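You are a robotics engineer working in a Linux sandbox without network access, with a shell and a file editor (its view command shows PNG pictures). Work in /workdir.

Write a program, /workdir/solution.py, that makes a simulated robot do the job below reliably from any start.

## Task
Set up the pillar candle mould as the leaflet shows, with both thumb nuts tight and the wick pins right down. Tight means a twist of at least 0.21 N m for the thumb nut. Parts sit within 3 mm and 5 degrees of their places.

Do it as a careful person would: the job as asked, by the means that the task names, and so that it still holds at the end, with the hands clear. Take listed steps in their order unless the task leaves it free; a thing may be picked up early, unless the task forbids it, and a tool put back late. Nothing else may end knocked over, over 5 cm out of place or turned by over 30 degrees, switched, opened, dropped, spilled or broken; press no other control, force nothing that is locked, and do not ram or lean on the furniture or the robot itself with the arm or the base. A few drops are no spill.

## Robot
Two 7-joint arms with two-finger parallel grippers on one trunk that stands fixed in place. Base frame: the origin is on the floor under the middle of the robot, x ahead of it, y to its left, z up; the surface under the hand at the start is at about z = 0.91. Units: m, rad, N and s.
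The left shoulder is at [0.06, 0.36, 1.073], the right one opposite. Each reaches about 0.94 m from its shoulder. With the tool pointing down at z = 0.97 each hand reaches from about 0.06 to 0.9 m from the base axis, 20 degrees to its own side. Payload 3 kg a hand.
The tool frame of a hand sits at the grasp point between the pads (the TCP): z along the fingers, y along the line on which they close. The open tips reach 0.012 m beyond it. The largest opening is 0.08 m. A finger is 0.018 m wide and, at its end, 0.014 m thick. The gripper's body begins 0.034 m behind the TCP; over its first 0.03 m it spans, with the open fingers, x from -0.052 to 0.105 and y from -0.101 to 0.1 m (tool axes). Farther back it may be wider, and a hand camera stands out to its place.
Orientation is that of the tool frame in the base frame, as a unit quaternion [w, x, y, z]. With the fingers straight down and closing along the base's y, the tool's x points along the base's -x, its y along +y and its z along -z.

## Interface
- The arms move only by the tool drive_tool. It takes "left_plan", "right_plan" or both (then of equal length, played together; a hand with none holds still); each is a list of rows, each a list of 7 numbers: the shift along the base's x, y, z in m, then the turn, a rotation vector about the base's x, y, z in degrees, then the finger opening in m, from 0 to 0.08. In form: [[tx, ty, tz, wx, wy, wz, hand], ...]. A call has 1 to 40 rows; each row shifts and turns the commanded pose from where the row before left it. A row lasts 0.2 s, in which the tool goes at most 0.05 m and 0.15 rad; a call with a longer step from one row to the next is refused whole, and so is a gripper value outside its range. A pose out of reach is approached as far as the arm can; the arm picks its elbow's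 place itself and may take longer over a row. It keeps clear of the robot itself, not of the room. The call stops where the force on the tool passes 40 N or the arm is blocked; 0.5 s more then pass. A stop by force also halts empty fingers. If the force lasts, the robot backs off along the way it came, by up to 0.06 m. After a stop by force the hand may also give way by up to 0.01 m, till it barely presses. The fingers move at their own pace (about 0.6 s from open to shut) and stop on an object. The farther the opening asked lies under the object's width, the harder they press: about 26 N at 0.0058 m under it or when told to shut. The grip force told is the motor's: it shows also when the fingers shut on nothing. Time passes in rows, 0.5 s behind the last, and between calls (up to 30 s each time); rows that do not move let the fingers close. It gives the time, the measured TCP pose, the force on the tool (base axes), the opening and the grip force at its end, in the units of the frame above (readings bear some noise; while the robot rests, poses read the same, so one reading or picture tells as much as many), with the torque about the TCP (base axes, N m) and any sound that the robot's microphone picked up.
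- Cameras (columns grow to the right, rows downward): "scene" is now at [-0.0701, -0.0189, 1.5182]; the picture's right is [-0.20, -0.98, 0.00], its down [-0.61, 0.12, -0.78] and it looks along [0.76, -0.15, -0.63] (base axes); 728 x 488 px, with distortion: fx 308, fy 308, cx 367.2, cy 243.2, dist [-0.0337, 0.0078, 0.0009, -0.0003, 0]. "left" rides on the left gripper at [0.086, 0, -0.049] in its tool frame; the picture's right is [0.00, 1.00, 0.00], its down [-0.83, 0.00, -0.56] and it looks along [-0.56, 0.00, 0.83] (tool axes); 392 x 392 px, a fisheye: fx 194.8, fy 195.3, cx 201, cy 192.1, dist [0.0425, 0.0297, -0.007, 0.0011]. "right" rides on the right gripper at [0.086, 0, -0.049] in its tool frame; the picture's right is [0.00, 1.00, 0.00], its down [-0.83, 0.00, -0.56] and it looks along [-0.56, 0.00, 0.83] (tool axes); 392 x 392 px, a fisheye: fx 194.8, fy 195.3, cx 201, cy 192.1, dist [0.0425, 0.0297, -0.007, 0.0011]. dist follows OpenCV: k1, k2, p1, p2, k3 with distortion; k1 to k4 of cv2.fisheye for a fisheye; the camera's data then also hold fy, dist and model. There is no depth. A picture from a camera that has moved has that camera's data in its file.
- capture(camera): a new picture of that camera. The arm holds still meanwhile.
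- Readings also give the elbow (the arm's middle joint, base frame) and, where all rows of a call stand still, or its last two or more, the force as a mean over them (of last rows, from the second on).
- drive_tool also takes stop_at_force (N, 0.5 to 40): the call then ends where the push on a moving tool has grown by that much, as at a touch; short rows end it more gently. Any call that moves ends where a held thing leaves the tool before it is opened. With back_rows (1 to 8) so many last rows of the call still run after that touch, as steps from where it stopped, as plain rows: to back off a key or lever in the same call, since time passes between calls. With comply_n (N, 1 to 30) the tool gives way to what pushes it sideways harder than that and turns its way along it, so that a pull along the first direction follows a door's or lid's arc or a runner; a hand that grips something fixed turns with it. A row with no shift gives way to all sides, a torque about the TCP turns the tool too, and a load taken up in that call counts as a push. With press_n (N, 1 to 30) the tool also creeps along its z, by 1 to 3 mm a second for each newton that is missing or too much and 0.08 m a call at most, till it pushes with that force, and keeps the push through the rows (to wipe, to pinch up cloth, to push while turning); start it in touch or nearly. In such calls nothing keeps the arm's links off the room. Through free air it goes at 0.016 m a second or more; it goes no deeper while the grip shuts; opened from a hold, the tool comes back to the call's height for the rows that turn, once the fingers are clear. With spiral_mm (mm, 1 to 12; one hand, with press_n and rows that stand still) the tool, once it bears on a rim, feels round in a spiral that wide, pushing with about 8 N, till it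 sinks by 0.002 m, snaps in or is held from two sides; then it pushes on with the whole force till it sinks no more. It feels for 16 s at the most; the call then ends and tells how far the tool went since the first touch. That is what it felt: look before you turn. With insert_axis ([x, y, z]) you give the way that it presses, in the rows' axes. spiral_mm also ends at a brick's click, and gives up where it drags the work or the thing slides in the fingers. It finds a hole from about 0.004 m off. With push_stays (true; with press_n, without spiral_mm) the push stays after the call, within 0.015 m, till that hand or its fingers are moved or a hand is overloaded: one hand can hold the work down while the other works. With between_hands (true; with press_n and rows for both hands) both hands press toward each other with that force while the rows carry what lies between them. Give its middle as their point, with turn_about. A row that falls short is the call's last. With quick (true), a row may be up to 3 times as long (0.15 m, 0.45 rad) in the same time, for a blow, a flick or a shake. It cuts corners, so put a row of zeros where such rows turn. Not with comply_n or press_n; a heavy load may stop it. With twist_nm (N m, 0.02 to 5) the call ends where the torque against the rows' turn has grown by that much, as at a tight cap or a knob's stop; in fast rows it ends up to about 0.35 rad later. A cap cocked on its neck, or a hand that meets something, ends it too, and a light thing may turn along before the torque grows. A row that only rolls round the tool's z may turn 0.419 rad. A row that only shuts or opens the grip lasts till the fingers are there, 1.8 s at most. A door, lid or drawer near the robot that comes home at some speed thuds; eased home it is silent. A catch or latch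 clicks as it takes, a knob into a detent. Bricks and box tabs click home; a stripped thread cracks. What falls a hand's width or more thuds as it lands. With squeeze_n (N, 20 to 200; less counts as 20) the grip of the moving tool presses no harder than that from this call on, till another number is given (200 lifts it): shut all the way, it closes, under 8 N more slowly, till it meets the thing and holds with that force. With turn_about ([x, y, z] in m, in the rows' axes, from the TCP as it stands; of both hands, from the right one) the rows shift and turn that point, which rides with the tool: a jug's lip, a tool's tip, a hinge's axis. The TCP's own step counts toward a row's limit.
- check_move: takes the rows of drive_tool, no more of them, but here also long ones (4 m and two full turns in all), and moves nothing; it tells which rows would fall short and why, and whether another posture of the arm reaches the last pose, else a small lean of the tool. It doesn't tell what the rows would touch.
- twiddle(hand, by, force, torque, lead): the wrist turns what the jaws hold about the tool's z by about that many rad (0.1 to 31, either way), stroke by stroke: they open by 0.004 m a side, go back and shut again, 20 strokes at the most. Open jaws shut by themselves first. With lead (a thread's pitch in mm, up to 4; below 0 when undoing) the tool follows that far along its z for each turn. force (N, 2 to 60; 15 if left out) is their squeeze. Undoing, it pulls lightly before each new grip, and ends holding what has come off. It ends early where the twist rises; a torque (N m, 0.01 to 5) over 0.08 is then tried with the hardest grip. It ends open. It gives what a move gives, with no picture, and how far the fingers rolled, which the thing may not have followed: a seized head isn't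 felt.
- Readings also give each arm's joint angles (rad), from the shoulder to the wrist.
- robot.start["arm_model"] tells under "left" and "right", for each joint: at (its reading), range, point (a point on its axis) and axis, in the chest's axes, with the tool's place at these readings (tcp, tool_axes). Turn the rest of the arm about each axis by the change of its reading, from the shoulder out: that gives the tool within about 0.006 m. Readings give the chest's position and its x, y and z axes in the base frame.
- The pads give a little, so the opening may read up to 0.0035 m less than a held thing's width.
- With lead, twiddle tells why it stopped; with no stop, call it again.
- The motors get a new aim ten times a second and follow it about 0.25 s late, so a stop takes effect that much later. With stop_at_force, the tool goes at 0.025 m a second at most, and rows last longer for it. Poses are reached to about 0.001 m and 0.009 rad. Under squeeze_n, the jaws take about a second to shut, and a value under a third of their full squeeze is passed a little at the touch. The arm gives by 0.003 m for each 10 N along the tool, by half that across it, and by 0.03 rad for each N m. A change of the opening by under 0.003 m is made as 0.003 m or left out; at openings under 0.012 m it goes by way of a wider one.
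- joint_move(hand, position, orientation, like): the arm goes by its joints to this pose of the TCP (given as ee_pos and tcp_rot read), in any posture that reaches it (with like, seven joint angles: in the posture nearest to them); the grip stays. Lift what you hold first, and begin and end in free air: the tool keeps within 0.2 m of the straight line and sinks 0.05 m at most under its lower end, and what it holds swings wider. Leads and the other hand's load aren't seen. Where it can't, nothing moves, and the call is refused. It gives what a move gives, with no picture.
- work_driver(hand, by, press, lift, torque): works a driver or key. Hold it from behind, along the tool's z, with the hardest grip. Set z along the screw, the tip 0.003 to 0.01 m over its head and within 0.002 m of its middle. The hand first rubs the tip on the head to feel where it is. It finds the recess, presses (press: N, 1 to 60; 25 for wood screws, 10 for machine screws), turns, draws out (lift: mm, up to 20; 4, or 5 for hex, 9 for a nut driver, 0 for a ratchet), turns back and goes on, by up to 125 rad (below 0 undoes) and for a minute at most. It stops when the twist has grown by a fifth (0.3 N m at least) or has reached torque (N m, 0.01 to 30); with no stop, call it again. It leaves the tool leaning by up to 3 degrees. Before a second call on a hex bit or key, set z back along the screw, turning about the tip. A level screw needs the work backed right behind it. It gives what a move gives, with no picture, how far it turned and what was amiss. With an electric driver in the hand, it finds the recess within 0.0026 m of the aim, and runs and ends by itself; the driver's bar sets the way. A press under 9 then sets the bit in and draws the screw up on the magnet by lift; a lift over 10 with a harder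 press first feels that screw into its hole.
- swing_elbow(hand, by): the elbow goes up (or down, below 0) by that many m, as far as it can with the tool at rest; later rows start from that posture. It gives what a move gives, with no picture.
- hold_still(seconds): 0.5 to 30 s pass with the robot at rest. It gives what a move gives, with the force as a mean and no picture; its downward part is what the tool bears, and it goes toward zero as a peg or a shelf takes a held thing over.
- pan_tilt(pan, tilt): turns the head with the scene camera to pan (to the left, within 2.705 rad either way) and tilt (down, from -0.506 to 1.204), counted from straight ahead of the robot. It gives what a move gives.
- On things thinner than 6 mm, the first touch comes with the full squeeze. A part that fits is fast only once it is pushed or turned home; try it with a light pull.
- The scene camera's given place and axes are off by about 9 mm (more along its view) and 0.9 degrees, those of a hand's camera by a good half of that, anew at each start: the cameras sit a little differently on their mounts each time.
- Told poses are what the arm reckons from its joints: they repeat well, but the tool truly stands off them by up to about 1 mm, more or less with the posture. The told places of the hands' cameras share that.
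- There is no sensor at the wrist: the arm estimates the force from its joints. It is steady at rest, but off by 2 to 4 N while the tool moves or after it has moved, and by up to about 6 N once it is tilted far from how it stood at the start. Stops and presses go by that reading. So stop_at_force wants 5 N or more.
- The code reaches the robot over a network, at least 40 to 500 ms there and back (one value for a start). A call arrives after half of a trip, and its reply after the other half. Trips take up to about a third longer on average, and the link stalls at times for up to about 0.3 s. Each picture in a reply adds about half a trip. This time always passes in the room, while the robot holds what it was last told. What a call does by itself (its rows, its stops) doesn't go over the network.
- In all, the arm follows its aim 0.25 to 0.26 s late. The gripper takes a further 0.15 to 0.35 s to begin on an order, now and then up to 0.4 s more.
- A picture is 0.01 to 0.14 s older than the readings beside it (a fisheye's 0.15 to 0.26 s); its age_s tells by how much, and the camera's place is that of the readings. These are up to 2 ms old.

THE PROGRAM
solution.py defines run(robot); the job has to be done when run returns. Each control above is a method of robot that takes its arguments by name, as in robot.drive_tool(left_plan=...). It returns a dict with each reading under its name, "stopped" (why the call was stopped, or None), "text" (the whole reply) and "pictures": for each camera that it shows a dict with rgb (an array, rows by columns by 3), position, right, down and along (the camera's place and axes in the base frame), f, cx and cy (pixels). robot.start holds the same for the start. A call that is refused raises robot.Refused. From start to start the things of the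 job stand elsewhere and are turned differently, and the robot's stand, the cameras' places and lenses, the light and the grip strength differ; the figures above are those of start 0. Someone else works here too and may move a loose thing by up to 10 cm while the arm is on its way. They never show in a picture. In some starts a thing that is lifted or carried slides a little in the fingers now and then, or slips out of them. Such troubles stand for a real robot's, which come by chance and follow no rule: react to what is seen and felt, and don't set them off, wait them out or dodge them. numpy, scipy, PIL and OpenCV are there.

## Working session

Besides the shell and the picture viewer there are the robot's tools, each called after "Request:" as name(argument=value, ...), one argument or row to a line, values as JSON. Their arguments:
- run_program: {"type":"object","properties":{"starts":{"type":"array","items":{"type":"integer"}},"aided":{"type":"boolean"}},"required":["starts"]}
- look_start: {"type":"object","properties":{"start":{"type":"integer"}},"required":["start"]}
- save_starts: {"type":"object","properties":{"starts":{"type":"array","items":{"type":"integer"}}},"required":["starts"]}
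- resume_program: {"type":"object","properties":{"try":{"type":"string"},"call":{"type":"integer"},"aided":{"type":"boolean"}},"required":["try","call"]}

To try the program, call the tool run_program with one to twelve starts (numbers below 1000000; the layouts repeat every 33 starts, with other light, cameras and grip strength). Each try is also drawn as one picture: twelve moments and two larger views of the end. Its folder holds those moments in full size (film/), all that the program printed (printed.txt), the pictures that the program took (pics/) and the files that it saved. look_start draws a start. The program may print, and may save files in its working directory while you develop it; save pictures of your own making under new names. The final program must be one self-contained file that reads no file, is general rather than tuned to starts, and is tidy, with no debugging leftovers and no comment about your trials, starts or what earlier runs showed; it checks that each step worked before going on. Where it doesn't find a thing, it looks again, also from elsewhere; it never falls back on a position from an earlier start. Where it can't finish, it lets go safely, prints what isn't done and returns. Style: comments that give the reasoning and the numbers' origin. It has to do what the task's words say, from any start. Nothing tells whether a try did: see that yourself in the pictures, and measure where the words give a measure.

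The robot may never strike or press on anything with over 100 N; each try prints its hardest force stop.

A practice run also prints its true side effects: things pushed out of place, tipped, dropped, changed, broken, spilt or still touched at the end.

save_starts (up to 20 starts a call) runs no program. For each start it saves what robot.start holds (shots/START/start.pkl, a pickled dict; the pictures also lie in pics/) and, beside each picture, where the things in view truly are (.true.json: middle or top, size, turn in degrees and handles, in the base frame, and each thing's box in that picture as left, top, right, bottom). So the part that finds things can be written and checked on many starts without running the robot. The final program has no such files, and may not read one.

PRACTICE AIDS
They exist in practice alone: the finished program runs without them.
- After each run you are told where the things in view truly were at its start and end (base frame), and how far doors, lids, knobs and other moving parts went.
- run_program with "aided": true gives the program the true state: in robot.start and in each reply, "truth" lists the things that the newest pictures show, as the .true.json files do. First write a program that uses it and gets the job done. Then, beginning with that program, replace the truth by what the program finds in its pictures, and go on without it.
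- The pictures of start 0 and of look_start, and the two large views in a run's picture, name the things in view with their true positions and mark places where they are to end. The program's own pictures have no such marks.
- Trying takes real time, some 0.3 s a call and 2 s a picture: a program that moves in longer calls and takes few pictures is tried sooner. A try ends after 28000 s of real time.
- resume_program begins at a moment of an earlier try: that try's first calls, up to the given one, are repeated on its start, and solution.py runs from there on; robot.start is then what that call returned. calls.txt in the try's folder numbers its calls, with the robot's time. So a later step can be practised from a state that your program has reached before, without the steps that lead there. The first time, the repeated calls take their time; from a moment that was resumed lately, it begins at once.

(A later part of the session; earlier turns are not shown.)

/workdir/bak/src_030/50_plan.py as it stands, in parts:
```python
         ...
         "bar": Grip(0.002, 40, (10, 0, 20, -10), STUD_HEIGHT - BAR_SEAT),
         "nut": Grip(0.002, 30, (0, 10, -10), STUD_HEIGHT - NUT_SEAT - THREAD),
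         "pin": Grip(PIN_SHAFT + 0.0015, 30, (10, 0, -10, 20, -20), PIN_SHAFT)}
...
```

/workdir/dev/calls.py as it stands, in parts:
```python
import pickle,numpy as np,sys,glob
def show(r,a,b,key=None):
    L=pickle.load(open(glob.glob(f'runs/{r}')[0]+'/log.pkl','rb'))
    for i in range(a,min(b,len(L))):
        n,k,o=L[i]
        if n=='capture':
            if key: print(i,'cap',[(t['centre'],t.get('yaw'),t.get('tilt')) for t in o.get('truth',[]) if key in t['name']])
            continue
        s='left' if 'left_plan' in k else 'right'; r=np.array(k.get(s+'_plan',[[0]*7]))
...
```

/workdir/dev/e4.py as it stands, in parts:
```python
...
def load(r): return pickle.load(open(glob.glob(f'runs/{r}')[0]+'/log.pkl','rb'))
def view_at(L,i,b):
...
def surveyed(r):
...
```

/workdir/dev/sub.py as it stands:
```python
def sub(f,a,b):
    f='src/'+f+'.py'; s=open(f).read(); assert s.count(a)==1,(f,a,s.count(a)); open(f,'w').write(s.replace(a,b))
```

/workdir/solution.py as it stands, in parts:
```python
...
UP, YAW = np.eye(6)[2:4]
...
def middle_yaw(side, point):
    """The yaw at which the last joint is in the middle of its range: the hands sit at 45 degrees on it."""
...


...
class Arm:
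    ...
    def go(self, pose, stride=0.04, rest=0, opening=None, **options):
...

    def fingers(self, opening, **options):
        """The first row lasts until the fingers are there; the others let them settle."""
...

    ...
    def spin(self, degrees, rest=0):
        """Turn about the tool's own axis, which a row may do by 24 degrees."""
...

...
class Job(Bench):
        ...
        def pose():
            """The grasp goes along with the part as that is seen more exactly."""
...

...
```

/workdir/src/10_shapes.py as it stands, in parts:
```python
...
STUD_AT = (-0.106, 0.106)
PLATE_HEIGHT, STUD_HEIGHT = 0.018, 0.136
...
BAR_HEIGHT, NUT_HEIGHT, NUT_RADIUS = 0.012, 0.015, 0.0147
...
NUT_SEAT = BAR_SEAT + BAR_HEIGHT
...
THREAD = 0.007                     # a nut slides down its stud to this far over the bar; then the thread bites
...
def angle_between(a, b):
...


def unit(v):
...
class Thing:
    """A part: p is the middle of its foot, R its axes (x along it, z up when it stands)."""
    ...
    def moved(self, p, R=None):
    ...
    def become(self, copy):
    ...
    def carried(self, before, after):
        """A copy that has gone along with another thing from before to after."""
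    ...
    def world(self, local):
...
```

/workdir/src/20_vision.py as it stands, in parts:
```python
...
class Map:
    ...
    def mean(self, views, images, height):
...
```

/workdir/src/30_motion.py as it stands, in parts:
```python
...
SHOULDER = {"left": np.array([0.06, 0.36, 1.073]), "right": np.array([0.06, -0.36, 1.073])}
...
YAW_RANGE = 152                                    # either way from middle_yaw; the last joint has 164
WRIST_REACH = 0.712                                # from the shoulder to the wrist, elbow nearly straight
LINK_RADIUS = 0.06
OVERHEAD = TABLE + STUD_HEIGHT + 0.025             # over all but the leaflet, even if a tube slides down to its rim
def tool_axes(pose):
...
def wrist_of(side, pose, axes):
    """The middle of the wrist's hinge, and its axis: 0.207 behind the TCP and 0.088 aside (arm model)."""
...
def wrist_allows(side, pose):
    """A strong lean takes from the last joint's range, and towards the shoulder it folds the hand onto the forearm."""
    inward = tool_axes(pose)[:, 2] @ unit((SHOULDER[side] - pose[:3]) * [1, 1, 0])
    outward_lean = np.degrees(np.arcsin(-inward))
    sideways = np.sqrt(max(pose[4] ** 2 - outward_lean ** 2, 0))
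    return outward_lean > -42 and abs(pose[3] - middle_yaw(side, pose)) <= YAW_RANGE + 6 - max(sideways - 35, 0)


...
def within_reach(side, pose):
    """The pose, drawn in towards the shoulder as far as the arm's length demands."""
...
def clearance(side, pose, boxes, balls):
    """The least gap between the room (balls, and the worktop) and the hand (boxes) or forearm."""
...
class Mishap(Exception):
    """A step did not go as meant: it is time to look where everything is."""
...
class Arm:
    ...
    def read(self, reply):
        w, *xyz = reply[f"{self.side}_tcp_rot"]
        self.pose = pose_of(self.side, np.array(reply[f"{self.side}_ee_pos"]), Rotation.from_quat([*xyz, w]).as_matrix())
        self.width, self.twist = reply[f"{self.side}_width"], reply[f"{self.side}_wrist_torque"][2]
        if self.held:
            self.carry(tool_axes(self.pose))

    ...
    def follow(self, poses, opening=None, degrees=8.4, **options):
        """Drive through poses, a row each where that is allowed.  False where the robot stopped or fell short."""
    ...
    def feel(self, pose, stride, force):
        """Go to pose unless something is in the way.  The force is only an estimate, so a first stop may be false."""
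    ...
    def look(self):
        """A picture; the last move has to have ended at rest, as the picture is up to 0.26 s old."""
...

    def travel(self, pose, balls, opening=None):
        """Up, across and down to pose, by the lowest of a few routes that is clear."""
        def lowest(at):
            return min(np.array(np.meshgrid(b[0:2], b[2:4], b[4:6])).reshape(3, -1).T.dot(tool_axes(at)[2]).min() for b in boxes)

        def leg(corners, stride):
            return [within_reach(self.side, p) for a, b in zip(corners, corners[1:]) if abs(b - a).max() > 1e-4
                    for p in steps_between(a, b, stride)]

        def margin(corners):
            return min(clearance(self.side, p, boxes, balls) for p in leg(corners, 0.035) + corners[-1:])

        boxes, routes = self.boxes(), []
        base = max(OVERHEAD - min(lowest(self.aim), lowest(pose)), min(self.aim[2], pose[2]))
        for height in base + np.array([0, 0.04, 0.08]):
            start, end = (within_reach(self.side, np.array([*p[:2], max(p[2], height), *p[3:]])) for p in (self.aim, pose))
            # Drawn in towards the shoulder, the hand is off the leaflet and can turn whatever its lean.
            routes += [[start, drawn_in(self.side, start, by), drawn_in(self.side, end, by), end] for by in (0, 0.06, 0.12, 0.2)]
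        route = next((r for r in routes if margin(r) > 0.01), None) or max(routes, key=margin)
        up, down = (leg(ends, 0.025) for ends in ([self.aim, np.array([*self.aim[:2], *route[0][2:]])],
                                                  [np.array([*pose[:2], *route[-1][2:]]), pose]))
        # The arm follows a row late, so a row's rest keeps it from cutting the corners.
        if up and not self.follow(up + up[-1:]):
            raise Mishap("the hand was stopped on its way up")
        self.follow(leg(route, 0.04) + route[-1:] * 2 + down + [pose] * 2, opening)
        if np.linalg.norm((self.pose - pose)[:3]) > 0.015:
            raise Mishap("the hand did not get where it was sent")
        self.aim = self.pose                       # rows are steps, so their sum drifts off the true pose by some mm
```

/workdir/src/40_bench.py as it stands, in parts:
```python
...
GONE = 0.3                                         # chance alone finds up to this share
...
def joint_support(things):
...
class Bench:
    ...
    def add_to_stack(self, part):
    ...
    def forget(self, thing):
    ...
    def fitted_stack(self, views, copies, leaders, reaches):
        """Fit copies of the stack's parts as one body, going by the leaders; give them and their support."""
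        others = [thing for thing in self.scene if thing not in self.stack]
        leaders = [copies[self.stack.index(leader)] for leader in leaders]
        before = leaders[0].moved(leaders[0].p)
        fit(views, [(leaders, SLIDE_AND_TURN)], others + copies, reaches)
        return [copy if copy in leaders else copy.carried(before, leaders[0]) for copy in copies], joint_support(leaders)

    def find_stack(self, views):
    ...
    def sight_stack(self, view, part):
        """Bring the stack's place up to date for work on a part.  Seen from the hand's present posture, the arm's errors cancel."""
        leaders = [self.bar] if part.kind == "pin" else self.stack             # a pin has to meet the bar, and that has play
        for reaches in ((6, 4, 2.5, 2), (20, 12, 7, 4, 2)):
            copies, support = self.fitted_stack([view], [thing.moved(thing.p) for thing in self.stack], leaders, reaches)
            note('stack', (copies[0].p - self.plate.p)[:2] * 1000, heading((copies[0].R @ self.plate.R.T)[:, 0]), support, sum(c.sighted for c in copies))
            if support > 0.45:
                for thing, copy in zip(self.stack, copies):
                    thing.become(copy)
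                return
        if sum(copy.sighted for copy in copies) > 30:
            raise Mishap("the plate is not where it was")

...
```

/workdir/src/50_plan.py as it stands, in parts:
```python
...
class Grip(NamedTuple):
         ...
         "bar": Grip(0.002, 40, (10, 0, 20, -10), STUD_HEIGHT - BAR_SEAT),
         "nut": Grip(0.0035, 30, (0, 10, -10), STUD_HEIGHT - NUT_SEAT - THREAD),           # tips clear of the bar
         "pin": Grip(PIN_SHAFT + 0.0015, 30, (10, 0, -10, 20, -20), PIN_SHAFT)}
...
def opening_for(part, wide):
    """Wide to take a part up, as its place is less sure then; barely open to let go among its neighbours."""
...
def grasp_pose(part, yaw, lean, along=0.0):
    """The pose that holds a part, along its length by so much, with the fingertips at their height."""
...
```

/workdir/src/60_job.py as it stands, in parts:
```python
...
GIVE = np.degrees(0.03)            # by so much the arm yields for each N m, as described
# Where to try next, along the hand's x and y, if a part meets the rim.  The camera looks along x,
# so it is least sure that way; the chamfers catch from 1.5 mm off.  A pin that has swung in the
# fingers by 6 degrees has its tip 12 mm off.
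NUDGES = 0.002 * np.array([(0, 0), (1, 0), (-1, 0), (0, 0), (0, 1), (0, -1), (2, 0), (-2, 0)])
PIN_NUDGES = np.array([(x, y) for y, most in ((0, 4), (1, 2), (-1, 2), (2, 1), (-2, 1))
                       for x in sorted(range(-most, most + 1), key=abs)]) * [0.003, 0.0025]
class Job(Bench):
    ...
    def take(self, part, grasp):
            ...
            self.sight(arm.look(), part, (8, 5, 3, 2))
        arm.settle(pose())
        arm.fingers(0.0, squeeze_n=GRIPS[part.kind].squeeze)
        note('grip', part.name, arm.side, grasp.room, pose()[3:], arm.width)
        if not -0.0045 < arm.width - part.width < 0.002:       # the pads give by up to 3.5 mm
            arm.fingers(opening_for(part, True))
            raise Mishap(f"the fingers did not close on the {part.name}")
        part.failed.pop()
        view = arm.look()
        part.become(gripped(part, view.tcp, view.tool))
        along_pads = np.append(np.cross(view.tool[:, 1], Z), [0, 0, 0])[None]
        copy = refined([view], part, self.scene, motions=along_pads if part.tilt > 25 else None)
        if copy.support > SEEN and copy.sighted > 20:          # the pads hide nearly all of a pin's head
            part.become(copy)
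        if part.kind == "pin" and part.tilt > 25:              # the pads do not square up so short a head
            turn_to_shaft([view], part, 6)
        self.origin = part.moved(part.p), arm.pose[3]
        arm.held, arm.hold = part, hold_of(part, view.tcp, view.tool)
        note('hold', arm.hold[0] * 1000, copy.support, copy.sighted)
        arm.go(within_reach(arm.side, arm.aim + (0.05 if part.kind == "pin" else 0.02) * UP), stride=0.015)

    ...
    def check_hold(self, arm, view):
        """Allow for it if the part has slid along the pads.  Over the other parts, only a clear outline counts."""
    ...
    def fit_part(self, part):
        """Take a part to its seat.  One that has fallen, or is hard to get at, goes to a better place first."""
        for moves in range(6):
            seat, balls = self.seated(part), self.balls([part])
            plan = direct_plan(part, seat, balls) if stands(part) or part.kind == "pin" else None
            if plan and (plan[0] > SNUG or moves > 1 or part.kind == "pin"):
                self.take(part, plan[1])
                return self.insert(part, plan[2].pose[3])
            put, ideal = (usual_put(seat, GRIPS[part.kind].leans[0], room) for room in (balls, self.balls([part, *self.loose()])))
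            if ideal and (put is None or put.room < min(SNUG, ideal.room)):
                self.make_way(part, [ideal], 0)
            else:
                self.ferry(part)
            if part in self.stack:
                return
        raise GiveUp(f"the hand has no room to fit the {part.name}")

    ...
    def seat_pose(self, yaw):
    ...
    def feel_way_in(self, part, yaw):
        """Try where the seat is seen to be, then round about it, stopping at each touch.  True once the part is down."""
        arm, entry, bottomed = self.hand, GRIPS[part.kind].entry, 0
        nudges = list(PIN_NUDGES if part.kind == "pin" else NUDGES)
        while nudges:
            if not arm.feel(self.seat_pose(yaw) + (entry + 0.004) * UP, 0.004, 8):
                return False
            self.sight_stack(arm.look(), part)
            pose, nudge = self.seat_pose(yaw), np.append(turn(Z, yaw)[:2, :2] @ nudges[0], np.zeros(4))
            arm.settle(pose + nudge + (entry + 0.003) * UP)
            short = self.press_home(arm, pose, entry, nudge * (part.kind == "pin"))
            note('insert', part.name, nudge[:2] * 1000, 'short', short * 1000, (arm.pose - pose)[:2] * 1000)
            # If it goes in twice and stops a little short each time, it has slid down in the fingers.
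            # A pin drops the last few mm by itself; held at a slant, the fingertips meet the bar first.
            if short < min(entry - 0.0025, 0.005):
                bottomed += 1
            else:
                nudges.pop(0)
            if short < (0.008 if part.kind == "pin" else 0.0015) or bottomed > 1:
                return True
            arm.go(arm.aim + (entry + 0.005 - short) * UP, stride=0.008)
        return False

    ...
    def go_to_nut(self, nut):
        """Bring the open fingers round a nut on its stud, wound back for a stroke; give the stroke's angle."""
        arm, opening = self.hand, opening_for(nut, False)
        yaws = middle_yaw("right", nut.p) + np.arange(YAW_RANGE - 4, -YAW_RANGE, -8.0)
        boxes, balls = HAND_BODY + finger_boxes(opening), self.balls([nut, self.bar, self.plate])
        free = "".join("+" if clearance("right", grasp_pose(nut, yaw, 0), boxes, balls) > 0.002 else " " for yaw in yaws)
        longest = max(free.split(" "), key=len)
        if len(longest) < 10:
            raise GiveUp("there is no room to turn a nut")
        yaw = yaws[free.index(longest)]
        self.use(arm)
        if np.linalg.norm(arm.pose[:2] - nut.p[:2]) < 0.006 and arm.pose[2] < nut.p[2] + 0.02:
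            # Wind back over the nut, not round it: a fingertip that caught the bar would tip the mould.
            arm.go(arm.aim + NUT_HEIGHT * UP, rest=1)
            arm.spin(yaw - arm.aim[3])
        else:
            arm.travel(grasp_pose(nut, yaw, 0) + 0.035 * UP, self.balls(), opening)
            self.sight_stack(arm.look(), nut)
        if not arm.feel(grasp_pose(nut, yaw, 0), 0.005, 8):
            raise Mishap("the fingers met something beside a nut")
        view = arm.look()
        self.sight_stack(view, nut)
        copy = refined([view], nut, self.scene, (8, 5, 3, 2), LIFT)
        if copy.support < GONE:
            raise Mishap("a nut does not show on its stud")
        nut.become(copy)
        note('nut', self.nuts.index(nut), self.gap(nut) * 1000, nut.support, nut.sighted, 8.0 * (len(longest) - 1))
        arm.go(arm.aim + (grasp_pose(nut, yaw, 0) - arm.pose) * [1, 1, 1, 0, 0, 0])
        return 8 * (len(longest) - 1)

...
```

```bash
cd /workdir && cat > dev/tw.py <<'EOF'
import pickle,glob,sys,numpy as np
from scipy.spatial.transform import Rotation as R
for r in sorted(sum((glob.glob(p) for p in sys.argv[1:]),[])):
    L=pickle.load(open(r+'/log.pkl','rb')); seqs=[];cur=None
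    for n,k,o in L:
        if n!='drive_tool' or 'right_plan' not in k: continue
        rows=np.array(k['right_plan'])
        if k.get('squeeze_n')==45: cur=[]; seqs.append(cur)
        elif cur is not None and rows[-1,6]==0 and abs(rows[:,5].sum()+4)<0.5: cur.append((o['right_wrist_torque'][2],o['right_width'],o['right_grasp_force']))
        else: cur=None
    pk=[];lo=[];F=[]
    for s in seqs:
        s=np.array(s)
        if len(s)<4: continue
        for i in range(1,len(s)-1):
            if s[i,1]>s[i-1,1]+0.0002 and s[i-1,1]<s[:,1].min()+0.0002: pk.append(s[i-1:i+2,0])
        F.append(s[:,2].mean())
    if pk: print(r[-3:],f'F {np.mean(F):.1f} n {len(pk)}',np.mean(pk,0).round(2),f'{np.mean(pk)/np.mean(F)*1000:.1f}')
EOF
python3 dev/tw.py 'runs/03[01]_*' | sort -k3 -n
```

```text
201 F 23.0 n 3 [0.33 0.3  0.23] 12.4
220 F 23.0 n 6 [0.19 0.12 0.14] 6.6
203 F 23.9 n 2 [0.22 0.49 0.28] 13.9
215 F 24.0 n 6 [0.31 0.3  0.22] 11.6
212 F 24.9 n 3 [0.24 0.21 0.24] 9.3
209 F 28.0 n 6 [0.32 0.18 0.13] 7.5
214 F 29.0 n 2 [0.26 0.22 0.  ] 5.5
216 F 29.0 n 2 [0.3  0.24 0.24] 8.9
205 F 31.0 n 3 [0.3  0.39 0.31] 10.8
200 F 31.1 n 2 [0.44 0.36 0.26] 11.4
204 F 33.1 n 2 [0.24 0.44 0.33] 10.2
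207 F 35.0 n 2 [0.52 0.47 0.4 ] 13.3
219 F 35.9 n 3 [0.41 0.46 0.38] 11.6
202 F 36.0 n 2 [0.16 0.22 0.15] 4.9
210 F 40.0 n 4 [0.34 0.42 0.32] 9.0
221 F 40.1 n 2 [0.46 0.45 0.36] 10.6
208 F 43.0 n 1 [0.67 0.54 0.38] 12.3
```

```bash
cd /workdir && cat src/*.py > solution.py && cat >> solution.py <<'EOF'

def note(*a): pass
def run(robot):
    arm=Arm(robot,'right'); arm.aim=arm.pose*[1,1,1,1,0,0]; home=arm.aim.copy()
    def nut(tag):
        o=robot.capture(camera='right')
        T=[t for t in o['truth'] if 'nut' in t['name']]; t=min(T,key=lambda t:np.linalg.norm(np.array(t['centre'][:2])-arm.pose[:2]))
        p=[t for t in o['truth'] if 'plate' in t['name']]
        print(tag,t['centre'],t['yaw'],[(q['centre'],q['yaw']) for q in p])
    def back():
        arm.go(arm.aim+0.015*UP,rest=1); arm.spin(middle_yaw('right',arm.pose)+140-arm.aim[3]); arm.go(arm.aim-0.015*UP,stride=0.005,rest=2)
        arm.go(arm.aim+(home-arm.pose)*[1,1,1,0,0,0])
    def stroke(sq,step,n,rest):
        back(); r=robot.drive_tool(right_plan=[[0]*7]*3,squeeze_n=sq); arm.opening=0.0; f=r['right_grasp_force']; tw=[]
        for k in range(n): arm.spin(-step,rest=rest); tw.append(arm.twist)
        arm.fingers(0.04); nut(f'sq{sq} F{f} step{step}x{n} max {max(tw)}')
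    nut('start')
    stroke(45,4,20,1); stroke(45,4,20,1); stroke(200,4,20,1); stroke(45,92,1,0); stroke(45,92,1,0); stroke(200,184,1,0); stroke(200,184,1,0)
EOF
python3 dev/calls.py 031_start220 640 644 | cut -c1-120
```

```text
640 907.1 r 2 [0. 0. 0.] -4.0 0.0 [] [0.6523, -0.0865, 1.0438] 0.0288 23.3 [1.5, -0.1, -0.4]
641 908.0 r 2 [0. 0. 0.] -4.0 0.0 [] [0.6523, -0.0866, 1.0441] 0.0292 23.4 [2.1, 0.6, -0.9]
642 909.6 r 3 [0. 0. 0.] 0.0 0.04 [] [0.6523, -0.0866, 1.044] 0.0403 0.0 [1.6, 0.2, -0.9]
643 910.8 r 3 [0.    0.    0.041] 0.0 0.04 [] [0.652, -0.0863, 1.0841] 0.0403 0.1 [0.9, 0.7, -1.2]
```

Request:
resume_program(
  try="031_start220",
  call=642,
  aided=true,
)

```text
start 220: the program ran to its end; ended at 1030 s after 114 calls; force stops 0; side effects: none; picture: runs/032_start220/film.png
truly, at the start (base frame, m): mould plate middle [0.649, -0.191, 0.978], turned 89.0 degrees; red silicone cone middle [0.652, -0.003, 0.922], turned 138.0 degrees; narrow mould tube middle [0.839, 0.112, 0.95], turned 108.0 degrees; yellow silicone cone middle [0.778, -0.169, 0.922], turned -177.0 degrees; medium mould tube middle [0.53, 0.0, 0.95], turned -43.0 degrees; blue silicone cone middle [0.791, -0.074, 0.922], turned 56.0 degrees; wide mould tube middle [0.727, 0.1, 0.95], turned -132.0 degrees; clamp bar middle [0.532, -0.213, 0.916], turned -106.0 degrees; wick pin middle [0.694, -0.41, 0.977], turned 25.0 degrees; wick pin middle [0.715, -0.455, 0.977], turned 25.0 degrees; wick pin middle [0.733, -0.493, 0.977], turned 25.0 degrees; thumb nut middle [0.566, -0.397, 0.917], turned 26.0 degrees; thumb nut middle [0.541, -0.548, 0.917], turned -86.0 degrees; pin holder middle [0.714, -0.453, 0.932], turned -65.0 degrees
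truly, at the end (base frame, m): mould plate middle [0.648, -0.192, 0.978], turned 87.0 degrees; red silicone cone middle [0.645, -0.256, 0.934], turned 130.0 degrees; narrow mould tube middle [0.645, -0.256, 0.976], turned -161.0 degrees; yellow silicone cone middle [0.648, -0.192, 0.934], turned 131.0 degrees; medium mould tube middle [0.649, -0.192, 0.976], turned -66.0 degrees; blue silicone cone middle [0.652, -0.129, 0.934], turned -149.0 degrees; wide mould tube middle [0.652, -0.129, 0.976], turned -36.0 degrees; clamp bar middle [0.648, -0.192, 1.022], turned 87.0 degrees; wick pin middle [0.694, -0.41, 0.977], turned 25.0 degrees; thumb nut middle [0.643, -0.298, 1.035], turned 34.0 degrees; thumb nut middle [0.653, -0.086, 1.035], turned -49.0 degrees; leaflet middle [0.955, -0.24, 1.043], turned -92.0 degrees; pin holder middle [0.714, -0.453, 0.932], turned -65.0 degrees
truly, parts that move: sink unit cupboard door turns from 0 (shut) to 94 (open) degrees: 0 at the start, 0 to 0 on the way, 0 at the end
start [0.651, -0.086, 1.035] -46.0 [([0.649, -0.192, 0.978], 89.0)]
sq45 F22.7 step4x20 max 0.25 [0.652, -0.087, 1.035] -46.0 [([0.649, -0.192, 0.978], 89.0)]
sq45 F23.1 step4x20 max 0.27 [0.652, -0.087, 1.035] -47.0 [([0.649, -0.192, 0.978], 89.0)]
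sq200 F23.2 step4x20 max 0.3 [0.652, -0.086, 1.035] -47.0 [([0.649, -0.192, 0.978], 89.0)]
sq45 F23.0 step92x1 max 0.0 [0.652, -0.086, 1.035] -47.0 [([0.649, -0.192, 0.978], 88.0)]
sq45 F23.1 step92x1 max -0.06 [0.653, -0.086, 1.035] -48.0 [([0.649, -0.192, 0.978], 88.0)]
sq200 F22.5 step184x1 max -0.16 [0.653, -0.087, 1.035] -48.0 [([0.649, -0.192, 0.978], 88.0)]
sq200 F23.2 step184x1 max 0.03 [0.653, -0.086, 1.035] -49.0 [([0.648, -0.192, 0.978], 87.0)]
```

```bash
cd /workdir && export OMP_NUM_THREADS=1 && cat > dev/e6.py <<'EOF'
# per-part support and choice of leaders for the looks before each nut insertion
import sys; B=sys.argv[1:]; sys.argv=sys.argv[:1]; __name__='x'
exec(open('dev/e4.py').read())
import re
for r in B:
    j,L=surveyed(r); notes=open(f'runs/{r}/notes.txt').read().split('\n')
    for p in j.cones+j.tubes+[j.bar]: j.add_to_stack(p)
    for n in j.nuts: j.forget(n)
    last=None; shown=0
    for l in notes:
        w=l.split()
        if len(w)>2 and w[2]=='stack': last=int(w[1][1:])
        if len(w)>3 and (w[2:4]==['insert','nut'] or 'plate is not' in l) and shown<4:
            shown+=1; v=view_at(L,last,j)
            nut=Thing('nut',None,v.tcp-0.015*Z); j.scene.append(nut)
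            c,s=j.fitted_stack([v],[t.moved(t.p) for t in j.stack],j.stack,(12,7,6,4,2.5,2))
            for t,x in zip(j.stack,c): t.become(x)
            stud=lambda c:min((c[0].world([x,0,0]) for x in STUD_AT),key=lambda p:np.linalg.norm(p[:2]-v.tcp[:2]))
            out=[]
            for lead in ([j.plate],[j.plate,j.bar],[j.plate,j.bar]+j.cones):
                d,s2=j.fitted_stack([v],[t.moved(t.p) for t in j.stack],lead,(6,4,2.5,2))
                out.append(f'{((stud(d)-stud(c))@v.tool*[-1000,1000,0])[:2].round(1)} {s2:.2f}')
            j.scene.remove(nut)
            print(r[-3:],last,f'{s:.2f}',' '.join(f'{x.kind[0]}{x.support:.1f}/{x.sighted:.0f}' for x in c if x.sighted>8),'|',*out,'|',' '.join(w[4:7]))
EOF
(python3 dev/e6.py 031_start213 031_start217 030_start203 > /tmp/a.txt & python3 dev/e6.py 030_start210 031_start219 031_start214 > /tmp/b.txt; wait; cat /tmp/a.txt /tmp/b.txt)
```

```text
213 334 0.77 p0.8/54 c0.0/15 t0.8/77 t0.9/101 b0.9/105 | [0.2 0.9] 0.91 [0.4 0.1] 0.81 [0.4 0.1] 0.71 | [0.,0.] short 11.2
213 342 0.75 p0.7/54 c0.0/16 t0.8/79 t0.8/104 b0.8/105 | [0.1 0.9] 0.89 [0.4 0.1] 0.81 [0.4 0.1] 0.71 | [0.6624,1.8871] short 9.299
213 350 0.75 p0.8/53 c0.0/15 t0.7/78 t0.9/102 b0.8/104 | [0.2 0.8] 0.89 [0.5 0.2] 0.82 [0.5 0.2] 0.72 | [-0.6624,-1.8871] short 11.3
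213 358 0.75 p0.7/54 c0.0/15 t0.7/79 t0.9/101 b0.9/104 | [0.3 0.9] 0.88 [0.6 0.2] 0.84 [0.6 0.2] 0.74 | [0.,0.] short 11.3
217 290 0.81 p0.9/53 t0.8/77 t0.8/74 b0.9/99 | [-0.1 -0.2] 0.92 [ 0.4 -0.2] 0.90 [ 0.4 -0.2] 0.81 | [0.,0.] short 0.6002
217 316 0.40 p1.0/28 c0.0/11 t0.3/13 t0.4/27 t0.0/60 b1.0/25 | [-0.2 -0.5] 1.00 [ 0. -0.] 0.98 [ 0. -0.] 0.72 | plate is not
217 350 0.41 p1.0/27 c0.0/10 t0.3/13 t0.3/27 t0.1/60 b1.0/25 | [-0.2 -0.4] 0.96 [ 0. -0.] 0.96 [ 0. -0.] 0.71 | plate is not
217 384 0.42 p1.0/27 c0.0/9 t0.4/14 t0.3/28 t0.1/60 b1.0/26 | [ 0.  -0.4] 0.96 [ 0.  -0.1] 0.96 [ 0.  -0.1] 0.73 | plate is not
203 262 0.54 p0.9/27 t0.5/53 t0.2/40 t0.5/28 b1.0/33 | [-3.6 -2.8] 0.75 [0.2 0. ] 0.95 [0.2 0. ] 0.76 | [0.,0.] short 0.2995
203 309 0.74 p0.9/48 c0.0/16 t0.9/99 t0.6/87 b0.8/107 | [0.  0.7] 0.98 [0.5 0. ] 0.83 [0.5 0. ] 0.72 | [0.,0.] short 11.1
203 317 0.74 p0.8/48 c0.0/15 t0.9/98 t0.5/86 b0.8/107 | [-0.2  0.7] 0.94 [0.4 0.1] 0.81 [0.4 0.1] 0.71 | [0.,0.] short 9.2
203 325 0.76 p0.9/48 c0.0/15 t0.9/98 t0.6/86 b0.8/107 | [-0.3  0.7] 0.96 [0.3 0.1] 0.83 [0.3 0.1] 0.72 | [0.6402,1.8948] short 0.2005
210 254 0.56 p0.8/26 t0.6/50 t0.2/36 t0.4/19 b1.0/25 | [-0.3  0.6] 0.92 [ 0.2 -0. ] 0.92 [ 0.2 -0. ] 0.71 | [0.,0.] short 0.4999
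210 280 0.67 p0.5/47 c0.0/13 c0.0/13 t1.0/81 t0.6/88 b0.8/101 | [-0.  1.] 0.98 [0.4 0.2] 0.73 [0.4 0.2] 0.62 | [0.,0.] short 10.21
210 288 0.68 p0.5/46 c0.0/12 c0.0/11 t0.9/75 t0.6/88 b0.8/99 | [-0.2  1. ] 0.96 [-0.   0.1] 0.70 [-0.   0.1] 0.60 | [0.,0.] short 10.11
210 296 0.67 p0.5/46 c0.0/12 c0.0/11 t1.0/73 t0.6/90 b0.8/99 | [-0.2  1. ] 0.94 [0.1 0.1] 0.72 [0.1 0.1] 0.62 | [0.6865,1.8785] short -0.7866
219 269 0.72 p0.9/68 c0.0/11 t0.7/75 t0.8/82 t0.5/24 b0.8/101 | [ 0.5 -0.3] 0.86 [-0.1 -0.1] 0.82 [-0.1 -0.1] 0.72 | [0.,0.] short 0.3999
219 294 0.50 p0.9/30 t0.8/29 t0.3/38 t0.1/58 b0.9/55 | [0.5 0. ] 0.84 [ 0. -0.] 0.92 [ 0. -0.] 0.79 | [0.,0.] short 11.2
219 302 0.49 p0.9/30 t0.7/29 t0.2/38 t0.1/58 b0.9/56 | [ 0.8 -0. ] 0.88 [ 0. -0.] 0.93 [ 0. -0.] 0.80 | [1.3984,1.4299] short 0.2
214 279 0.76 p0.9/56 c0.0/11 t0.6/81 t1.0/73 b0.8/103 | [-0.  -0.5] 0.89 [ 0.1 -0.2] 0.84 [ 0.1 -0.2] 0.75 | [0.,0.] short 8.601
214 287 0.77 p0.8/56 c0.0/13 t0.7/80 t0.9/76 b0.8/104 | [-0.4 -0.6] 0.89 [ 0.1 -0.2] 0.84 [ 0.1 -0.2] 0.74 | [0.6096,1.9048] short 0.5011
214 313 0.45 p1.0/28 t0.7/18 t0.2/35 t0.1/55 b1.0/31 | [-0.7  0.1] 0.96 [ 0. -0.] 0.97 [ 0. -0.] 0.79 | [0.,0.] short 0.1992
```

```bash
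cd /workdir && cat > /tmp/ed.py <<'EOF'
exec(open('dev/sub.py').read())
sub('50_plan', '"nut": Grip(0.0035, 30, (0, 10, -10), STUD_HEIGHT - NUT_SEAT - THREAD),           # tips clear of the bar', '"nut": Grip(0.002, 30, (0, 10, -10), STUD_HEIGHT - NUT_SEAT - THREAD),')
sub('60_job', '''        arm, opening = self.hand, opening_for(nut, False)
        yaws =''', '''        def pose(yaw):
            """The fingertips 4 mm over the nut's foot: one that caught the bar would tip the mould over."""
            return grasp_pose(nut, yaw, 0) + 0.002 * UP

        arm, opening = self.hand, opening_for(nut, False)
        yaws =''')
sub('60_job', 'clearance("right", grasp_pose(nut, yaw, 0), boxes, balls)', 'clearance("right", pose(yaw), boxes, balls)')
sub('60_job', '''            # Wind back over the nut, not round it: a fingertip that caught the bar would tip the mould.
            arm.go(arm.aim + NUT_HEIGHT * UP, rest=1)
''', '''            arm.go(arm.aim + NUT_HEIGHT * UP, rest=1)          # the TCP wanders by 2 mm as the hand spins
''')
sub('60_job', 'arm.travel(grasp_pose(nut, yaw, 0) + 0.035 * UP', 'arm.travel(pose(yaw) + 0.035 * UP')
sub('60_job', 'arm.feel(grasp_pose(nut, yaw, 0), 0.005, 8)', 'arm.feel(pose(yaw), 0.005, 8)')
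sub('60_job', '(grasp_pose(nut, yaw, 0) - arm.pose) *', '(pose(yaw) - arm.pose) *')
sub('60_job', '''# Where to try next, along the hand's x and y, if a part meets the rim.  The camera looks along x,
# so it is least sure that way; the chamfers catch from 1.5 mm off.  A pin that has swung in the
# fingers by 6 degrees has its tip 12 mm off.
NUDGES = 0.002 * np.array([(0, 0), (1, 0), (-1, 0), (0, 0), (0, 1), (0, -1), (2, 0), (-2, 0)])
''', '''# Where to try next, along the hand's x and y, if a part meets the rim.  The camera looks along x,
# so it is least sure that way.  The chamfers catch from 1.2 mm off, which a honeycomb of 2 mm
# covers.  A pin that has swung in the fingers by 6 degrees has its tip 12 mm off.
NUDGES = np.array([(0, 0), (2, 0), (-2, 0), (1, 1), (1, -1), (-1, 1), (-1, -1), (4, 0), (-4, 0), (3, 1), (3, -1)]) * [0.001, 0.0017]
''')
sub('60_job', '''        view = arm.look()
        self.check_hold(arm, view)
        self.sight_stack(view, part)
        if not self.feel_way_in(part, yaw):
            part.failed.append(self.seat_pose(yaw))
            raise Mishap(f"the {part.name} does not go in")
''', '''        part.failed.append(self.seat_pose(yaw))    # until it is down
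        view = arm.look()
        self.check_hold(arm, view)
        self.sight_stack(view, part)
        if not self.feel_way_in(part, yaw):
            raise Mishap(f"the {part.name} does not go in")
        part.failed.pop()
''')
sub('60_job', '''            # If it goes in twice and stops a little short each time, it has slid down in the fingers.
            # A pin drops the last few mm by itself; held at a slant, the fingertips meet the bar first.
            if short < min(entry - 0.0025, 0.005):
                bottomed += 1
            else:
                nudges.pop(0)
            if short < (0.008 if part.kind == "pin" else 0.0015) or bottomed > 1:
''', '''            # If it goes in twice and stops a little short each time, it has slid down in the fingers.
            # A pin's tip is in the cone for the last 19 mm, and drops the rest by itself.
            if short < min(entry - 0.0025, 0.008):
                bottomed += 1
            else:
                nudges.pop(0)
            if short < (0.016 if part.kind == "pin" else 0.0015) or bottomed > 1:
''')
sub('60_job', '''        for moves in range(6):
''', '''        del part.failed[:-3]                       # the older failures may have been bad luck
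        for moves in range(6):
''')
sub('40_bench', '''        return [copy if copy in leaders else copy.carried(before, leaders[0]) for copy in copies], joint_support(leaders)
''', '''        # Seen in a row, the clear tubes blur into one another; the plate and the bar show all the same.
        solid = [copy for copy in leaders if copy.kind not in ("cone", "tube")]
        support = max(joint_support(leaders), joint_support(solid) * (sum(copy.sighted for copy in solid) > 30))
        return [copy if copy in leaders else copy.carried(before, leaders[0]) for copy in copies], support
''')
sub('40_bench', '''            if support > 0.45:
''', '''            if support > (0.45 if np.linalg.norm(copies[0].p - self.plate.p) > 0.002 else GONE):
''')
sub('30_motion', '''WRIST_REACH = 0.712                                # from the shoulder to the wrist, elbow nearly straight
''', '''UPPER_ARM, FOREARM = 0.327, 0.393                  # from joint to joint, by the arm model
WRIST_REACH = UPPER_ARM + FOREARM - 0.008          # the elbow does not straighten fully
''')
sub('30_motion', '''    """A strong lean takes from the last joint's range, and towards the shoulder it folds the hand onto the forearm."""
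    inward = tool_axes(pose)[:, 2] @ unit((SHOULDER[side] - pose[:3]) * [1, 1, 0])
    outward_lean = np.degrees(np.arcsin(-inward))
    sideways = np.sqrt(max(pose[4] ** 2 - outward_lean ** 2, 0))
    return outward_lean > -42 and abs(pose[3] - middle_yaw(side, pose)) <= YAW_RANGE + 6 - max(sideways - 35, 0)
''', '''    """A strong lean takes from the last joint's range.  Towards the shoulder it folds the hand onto
    the forearm; outwards past the forearm's line, the wrist flips over."""
    axes = tool_axes(pose)
    outward = np.degrees(np.arcsin(axes[:, 2] @ unit((pose[:3] - SHOULDER[side]) * [1, 1, 0])))
    sideways = np.sqrt(max(pose[4] ** 2 - outward ** 2, 0))
    span = wrist_of(side, pose, axes)[0] - SHOULDER[side]
    at_wrist = np.arccos(min((FOREARM ** 2 + span @ span - UPPER_ARM ** 2) / (2 * FOREARM * np.linalg.norm(span)), 1))
    forearm_lean = angle_between(span, -Z) - np.degrees(at_wrist) - 12         # it is cranked by 12 degrees
    return (-42 < outward < forearm_lean - 5 + sideways / 2
            and abs(pose[3] - middle_yaw(side, pose)) <= YAW_RANGE + 6 - max(sideways - 35, 0))
''')
sub('30_motion', '''        self.follow(leg(route, 0.04) + route[-1:] * 2 + down + [pose] * 2, opening)
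        if np.linalg.norm((self.pose - pose)[:3]) > 0.015:
''', '''        self.follow(leg(route, 0.04) + route[-1:] * 2 + down + [pose] * 2, opening)
        if np.linalg.norm((self.pose - pose)[:3]) > 0.015:
            self.untwist()
''')
sub('30_motion', '''            raise Mishap("the hand was stopped on its way up")
''', '''            self.untwist()
            raise Mishap("the hand was stopped on its way up")
''')
sub('30_motion', '''        self.width, self.twist = reply[f"{self.side}_width"], reply[f"{self.side}_wrist_torque"][2]
''', '''        self.width, self.twist = reply[f"{self.side}_width"], reply[f"{self.side}_wrist_torque"][2]
        self.twisted = "at its end" in reply["text"]           # a joint, that is
''')
sub('30_motion', '''    def travel(self, pose, balls, opening=None):
''', '''    def untwist(self):
        """Rows cannot bring back an arm with a joint at its end: rise, and go by the joints to the first posture."""
        if self.twisted:
            place, turned, joints = (list(self.robot.start[f"{self.side}_{key}"]) for key in ("ee_pos", "tcp_rot", "joint angles"))
            self.go(within_reach(self.side, self.aim + (place[2] - self.aim[2]) * UP))
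            self.read(self.robot.joint_move(hand=self.side, position=place, orientation=turned, like=joints))
            self.aim = self.pose

    def travel(self, pose, balls, opening=None):
''')
EOF
python3 /tmp/ed.py && python3 - <<'EOF'
import pickle,glob,numpy as np
L=pickle.load(open('runs/031_start211/log.pkl','rb')); s=L[0][2]; print('text' in s, s['right_ee_pos'],s['right_tcp_rot'],s['right_joint angles'])
for r in sorted(glob.glob('runs/03[01]_*')):
    L=pickle.load(open(r+'/log.pkl','rb'))
    for l in open(r+'/notes.txt'):
        if 'slipped' in l:
            i=int(l.split()[1][1:]); n,k,o=L[i]; sd='left' if 'left_plan' in k else 'right'; rows=np.array(k[sd+'_plan'])
            print(r[-3:],' '.join(l.split()[4:6]),len(rows),rows.sum(0)[:3].round(2),o[sd+'_ee_pos'],str(o['stopped'])[:20])
EOF
```

```text
True [0.4381, -0.3599, 1.2465] [-0.001, -0.001, 1.0, 0.0] [0.089, -0.557, -0.065, 2.162, -0.035, 1.536, 0.035]
205 narrow tube 7 [-0.01 -0.01  0.14] [0.774, 0.0043, 1.0939] stopped in row 5 (ri
211 bar slipped 9 [0.   0.   0.18] [0.5353, -0.1555, 1.0219] stopped in row 4 (ri
211 bar slipped 9 [0.   0.   0.18] [0.5683, -0.1478, 1.0272] stopped in row 4 (ri
211 nut slipped 7 [0.   0.   0.14] [0.5413, -0.5123, 1.0875] stopped in row 7 (ri
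213 wide tube 8 [0.   0.   0.15] [0.5797, 0.0059, 1.1367] stopped in row 7 (ri
213 nut slipped 2 [0.   0.   0.02] [0.5388, -0.4741, 0.9452] stopped in row 2 (ri
213 nut slipped 7 [0.   0.   0.14] [0.5356, -0.4735, 1.059] stopped in row 5 (ri
213 nut slipped 7 [0.   0.   0.14] [0.6301, -0.5974, 0.9511] stopped in row 1 (ri
215 wide cone 31 [ 0.1  -0.25 -0.14] [0.6022, -0.0192, 1.1179] stopped in row 6 (ri
216 narrow cone 7 [-0.02 -0.01  0.15] [0.8193, -0.0899, 1.0758] stopped in row 6 (ri
216 narrow cone 40 [-0.09 -0.   -0.12] [0.7271, -0.1105, 1.0983] stopped in row 35 (r
```

```bash
cd /workdir && ls && wc -l src/*.py && dev/build.sh && wc -l solution.py && cat dev/build.sh && cat dev/wrap.py
```

```text
bak
dev
pics
runs
shots
solution.py
src
start0
view
   261 src/10_shapes.py
   353 src/20_vision.py
   226 src/30_motion.py
   332 src/40_bench.py
   223 src/50_plan.py
   401 src/60_job.py
  1796 total
1821 solution.py
#!/bin/bash
# build.sh            practice build;  build.sh "KINDS=..;DROPS=..;SKIP_CLAMP=..;LAST=0" with drops
cd /workdir
if [ -z "$1" ]; then cat src/*.py dev/wrap.py > solution.py; else (cat src/*.py dev/wrap.py; echo "$1"; cat dev/fault.py) > solution.py; fi
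python3 -c "import solution"


# ---- practice wrapper (not part of the final program) ----
import pickle, time, traceback
_run = run
class _Rec:
    def __init__(s, robot): s.r = robot; s.start = robot.start; s.Refused = robot.Refused; s.log = [('start', {}, robot.start)]; s.t = 0; s.truth = robot.start.get('truth', [])
    def __getattr__(s, name):
        def call(**kw):
            o = getattr(s.r, name)(**kw); s.log.append((name, kw, o)); s.t = o.get('t', s.t)
            if name == 'capture': s.truth = o.get('truth', [])
            if o.get('stopped') or 'out of reach' in o.get('text', ''): note('stop', str(o.get('stopped'))[:60], 'REACH' if 'out of reach' in o['text'] else '')
            return o
        return call
_REC = None; _NOTES = []
def note(*a):
    _NOTES.append(f'{_REC.t:6.1f} #{len(_REC.log)-1} ' + ' '.join(np.array2string(x, precision=4, suppress_small=True, separator=',').replace(' ', '') if isinstance(x, np.ndarray) else f'{x:.4g}' if isinstance(x, float) else str(x) for x in a))
def run(robot):
    global _REC
    _REC = _Rec(robot)
    try: _run(_REC)
    except Exception: note(traceback.format_exc()); print(traceback.format_exc()[-600:])
    finally:
        if type(robot).__name__ != 'Fake':
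            pickle.dump(_REC.log, open('log.pkl', 'wb')); open('notes.txt', 'w').write('\n'.join(_NOTES) + '\n')
```

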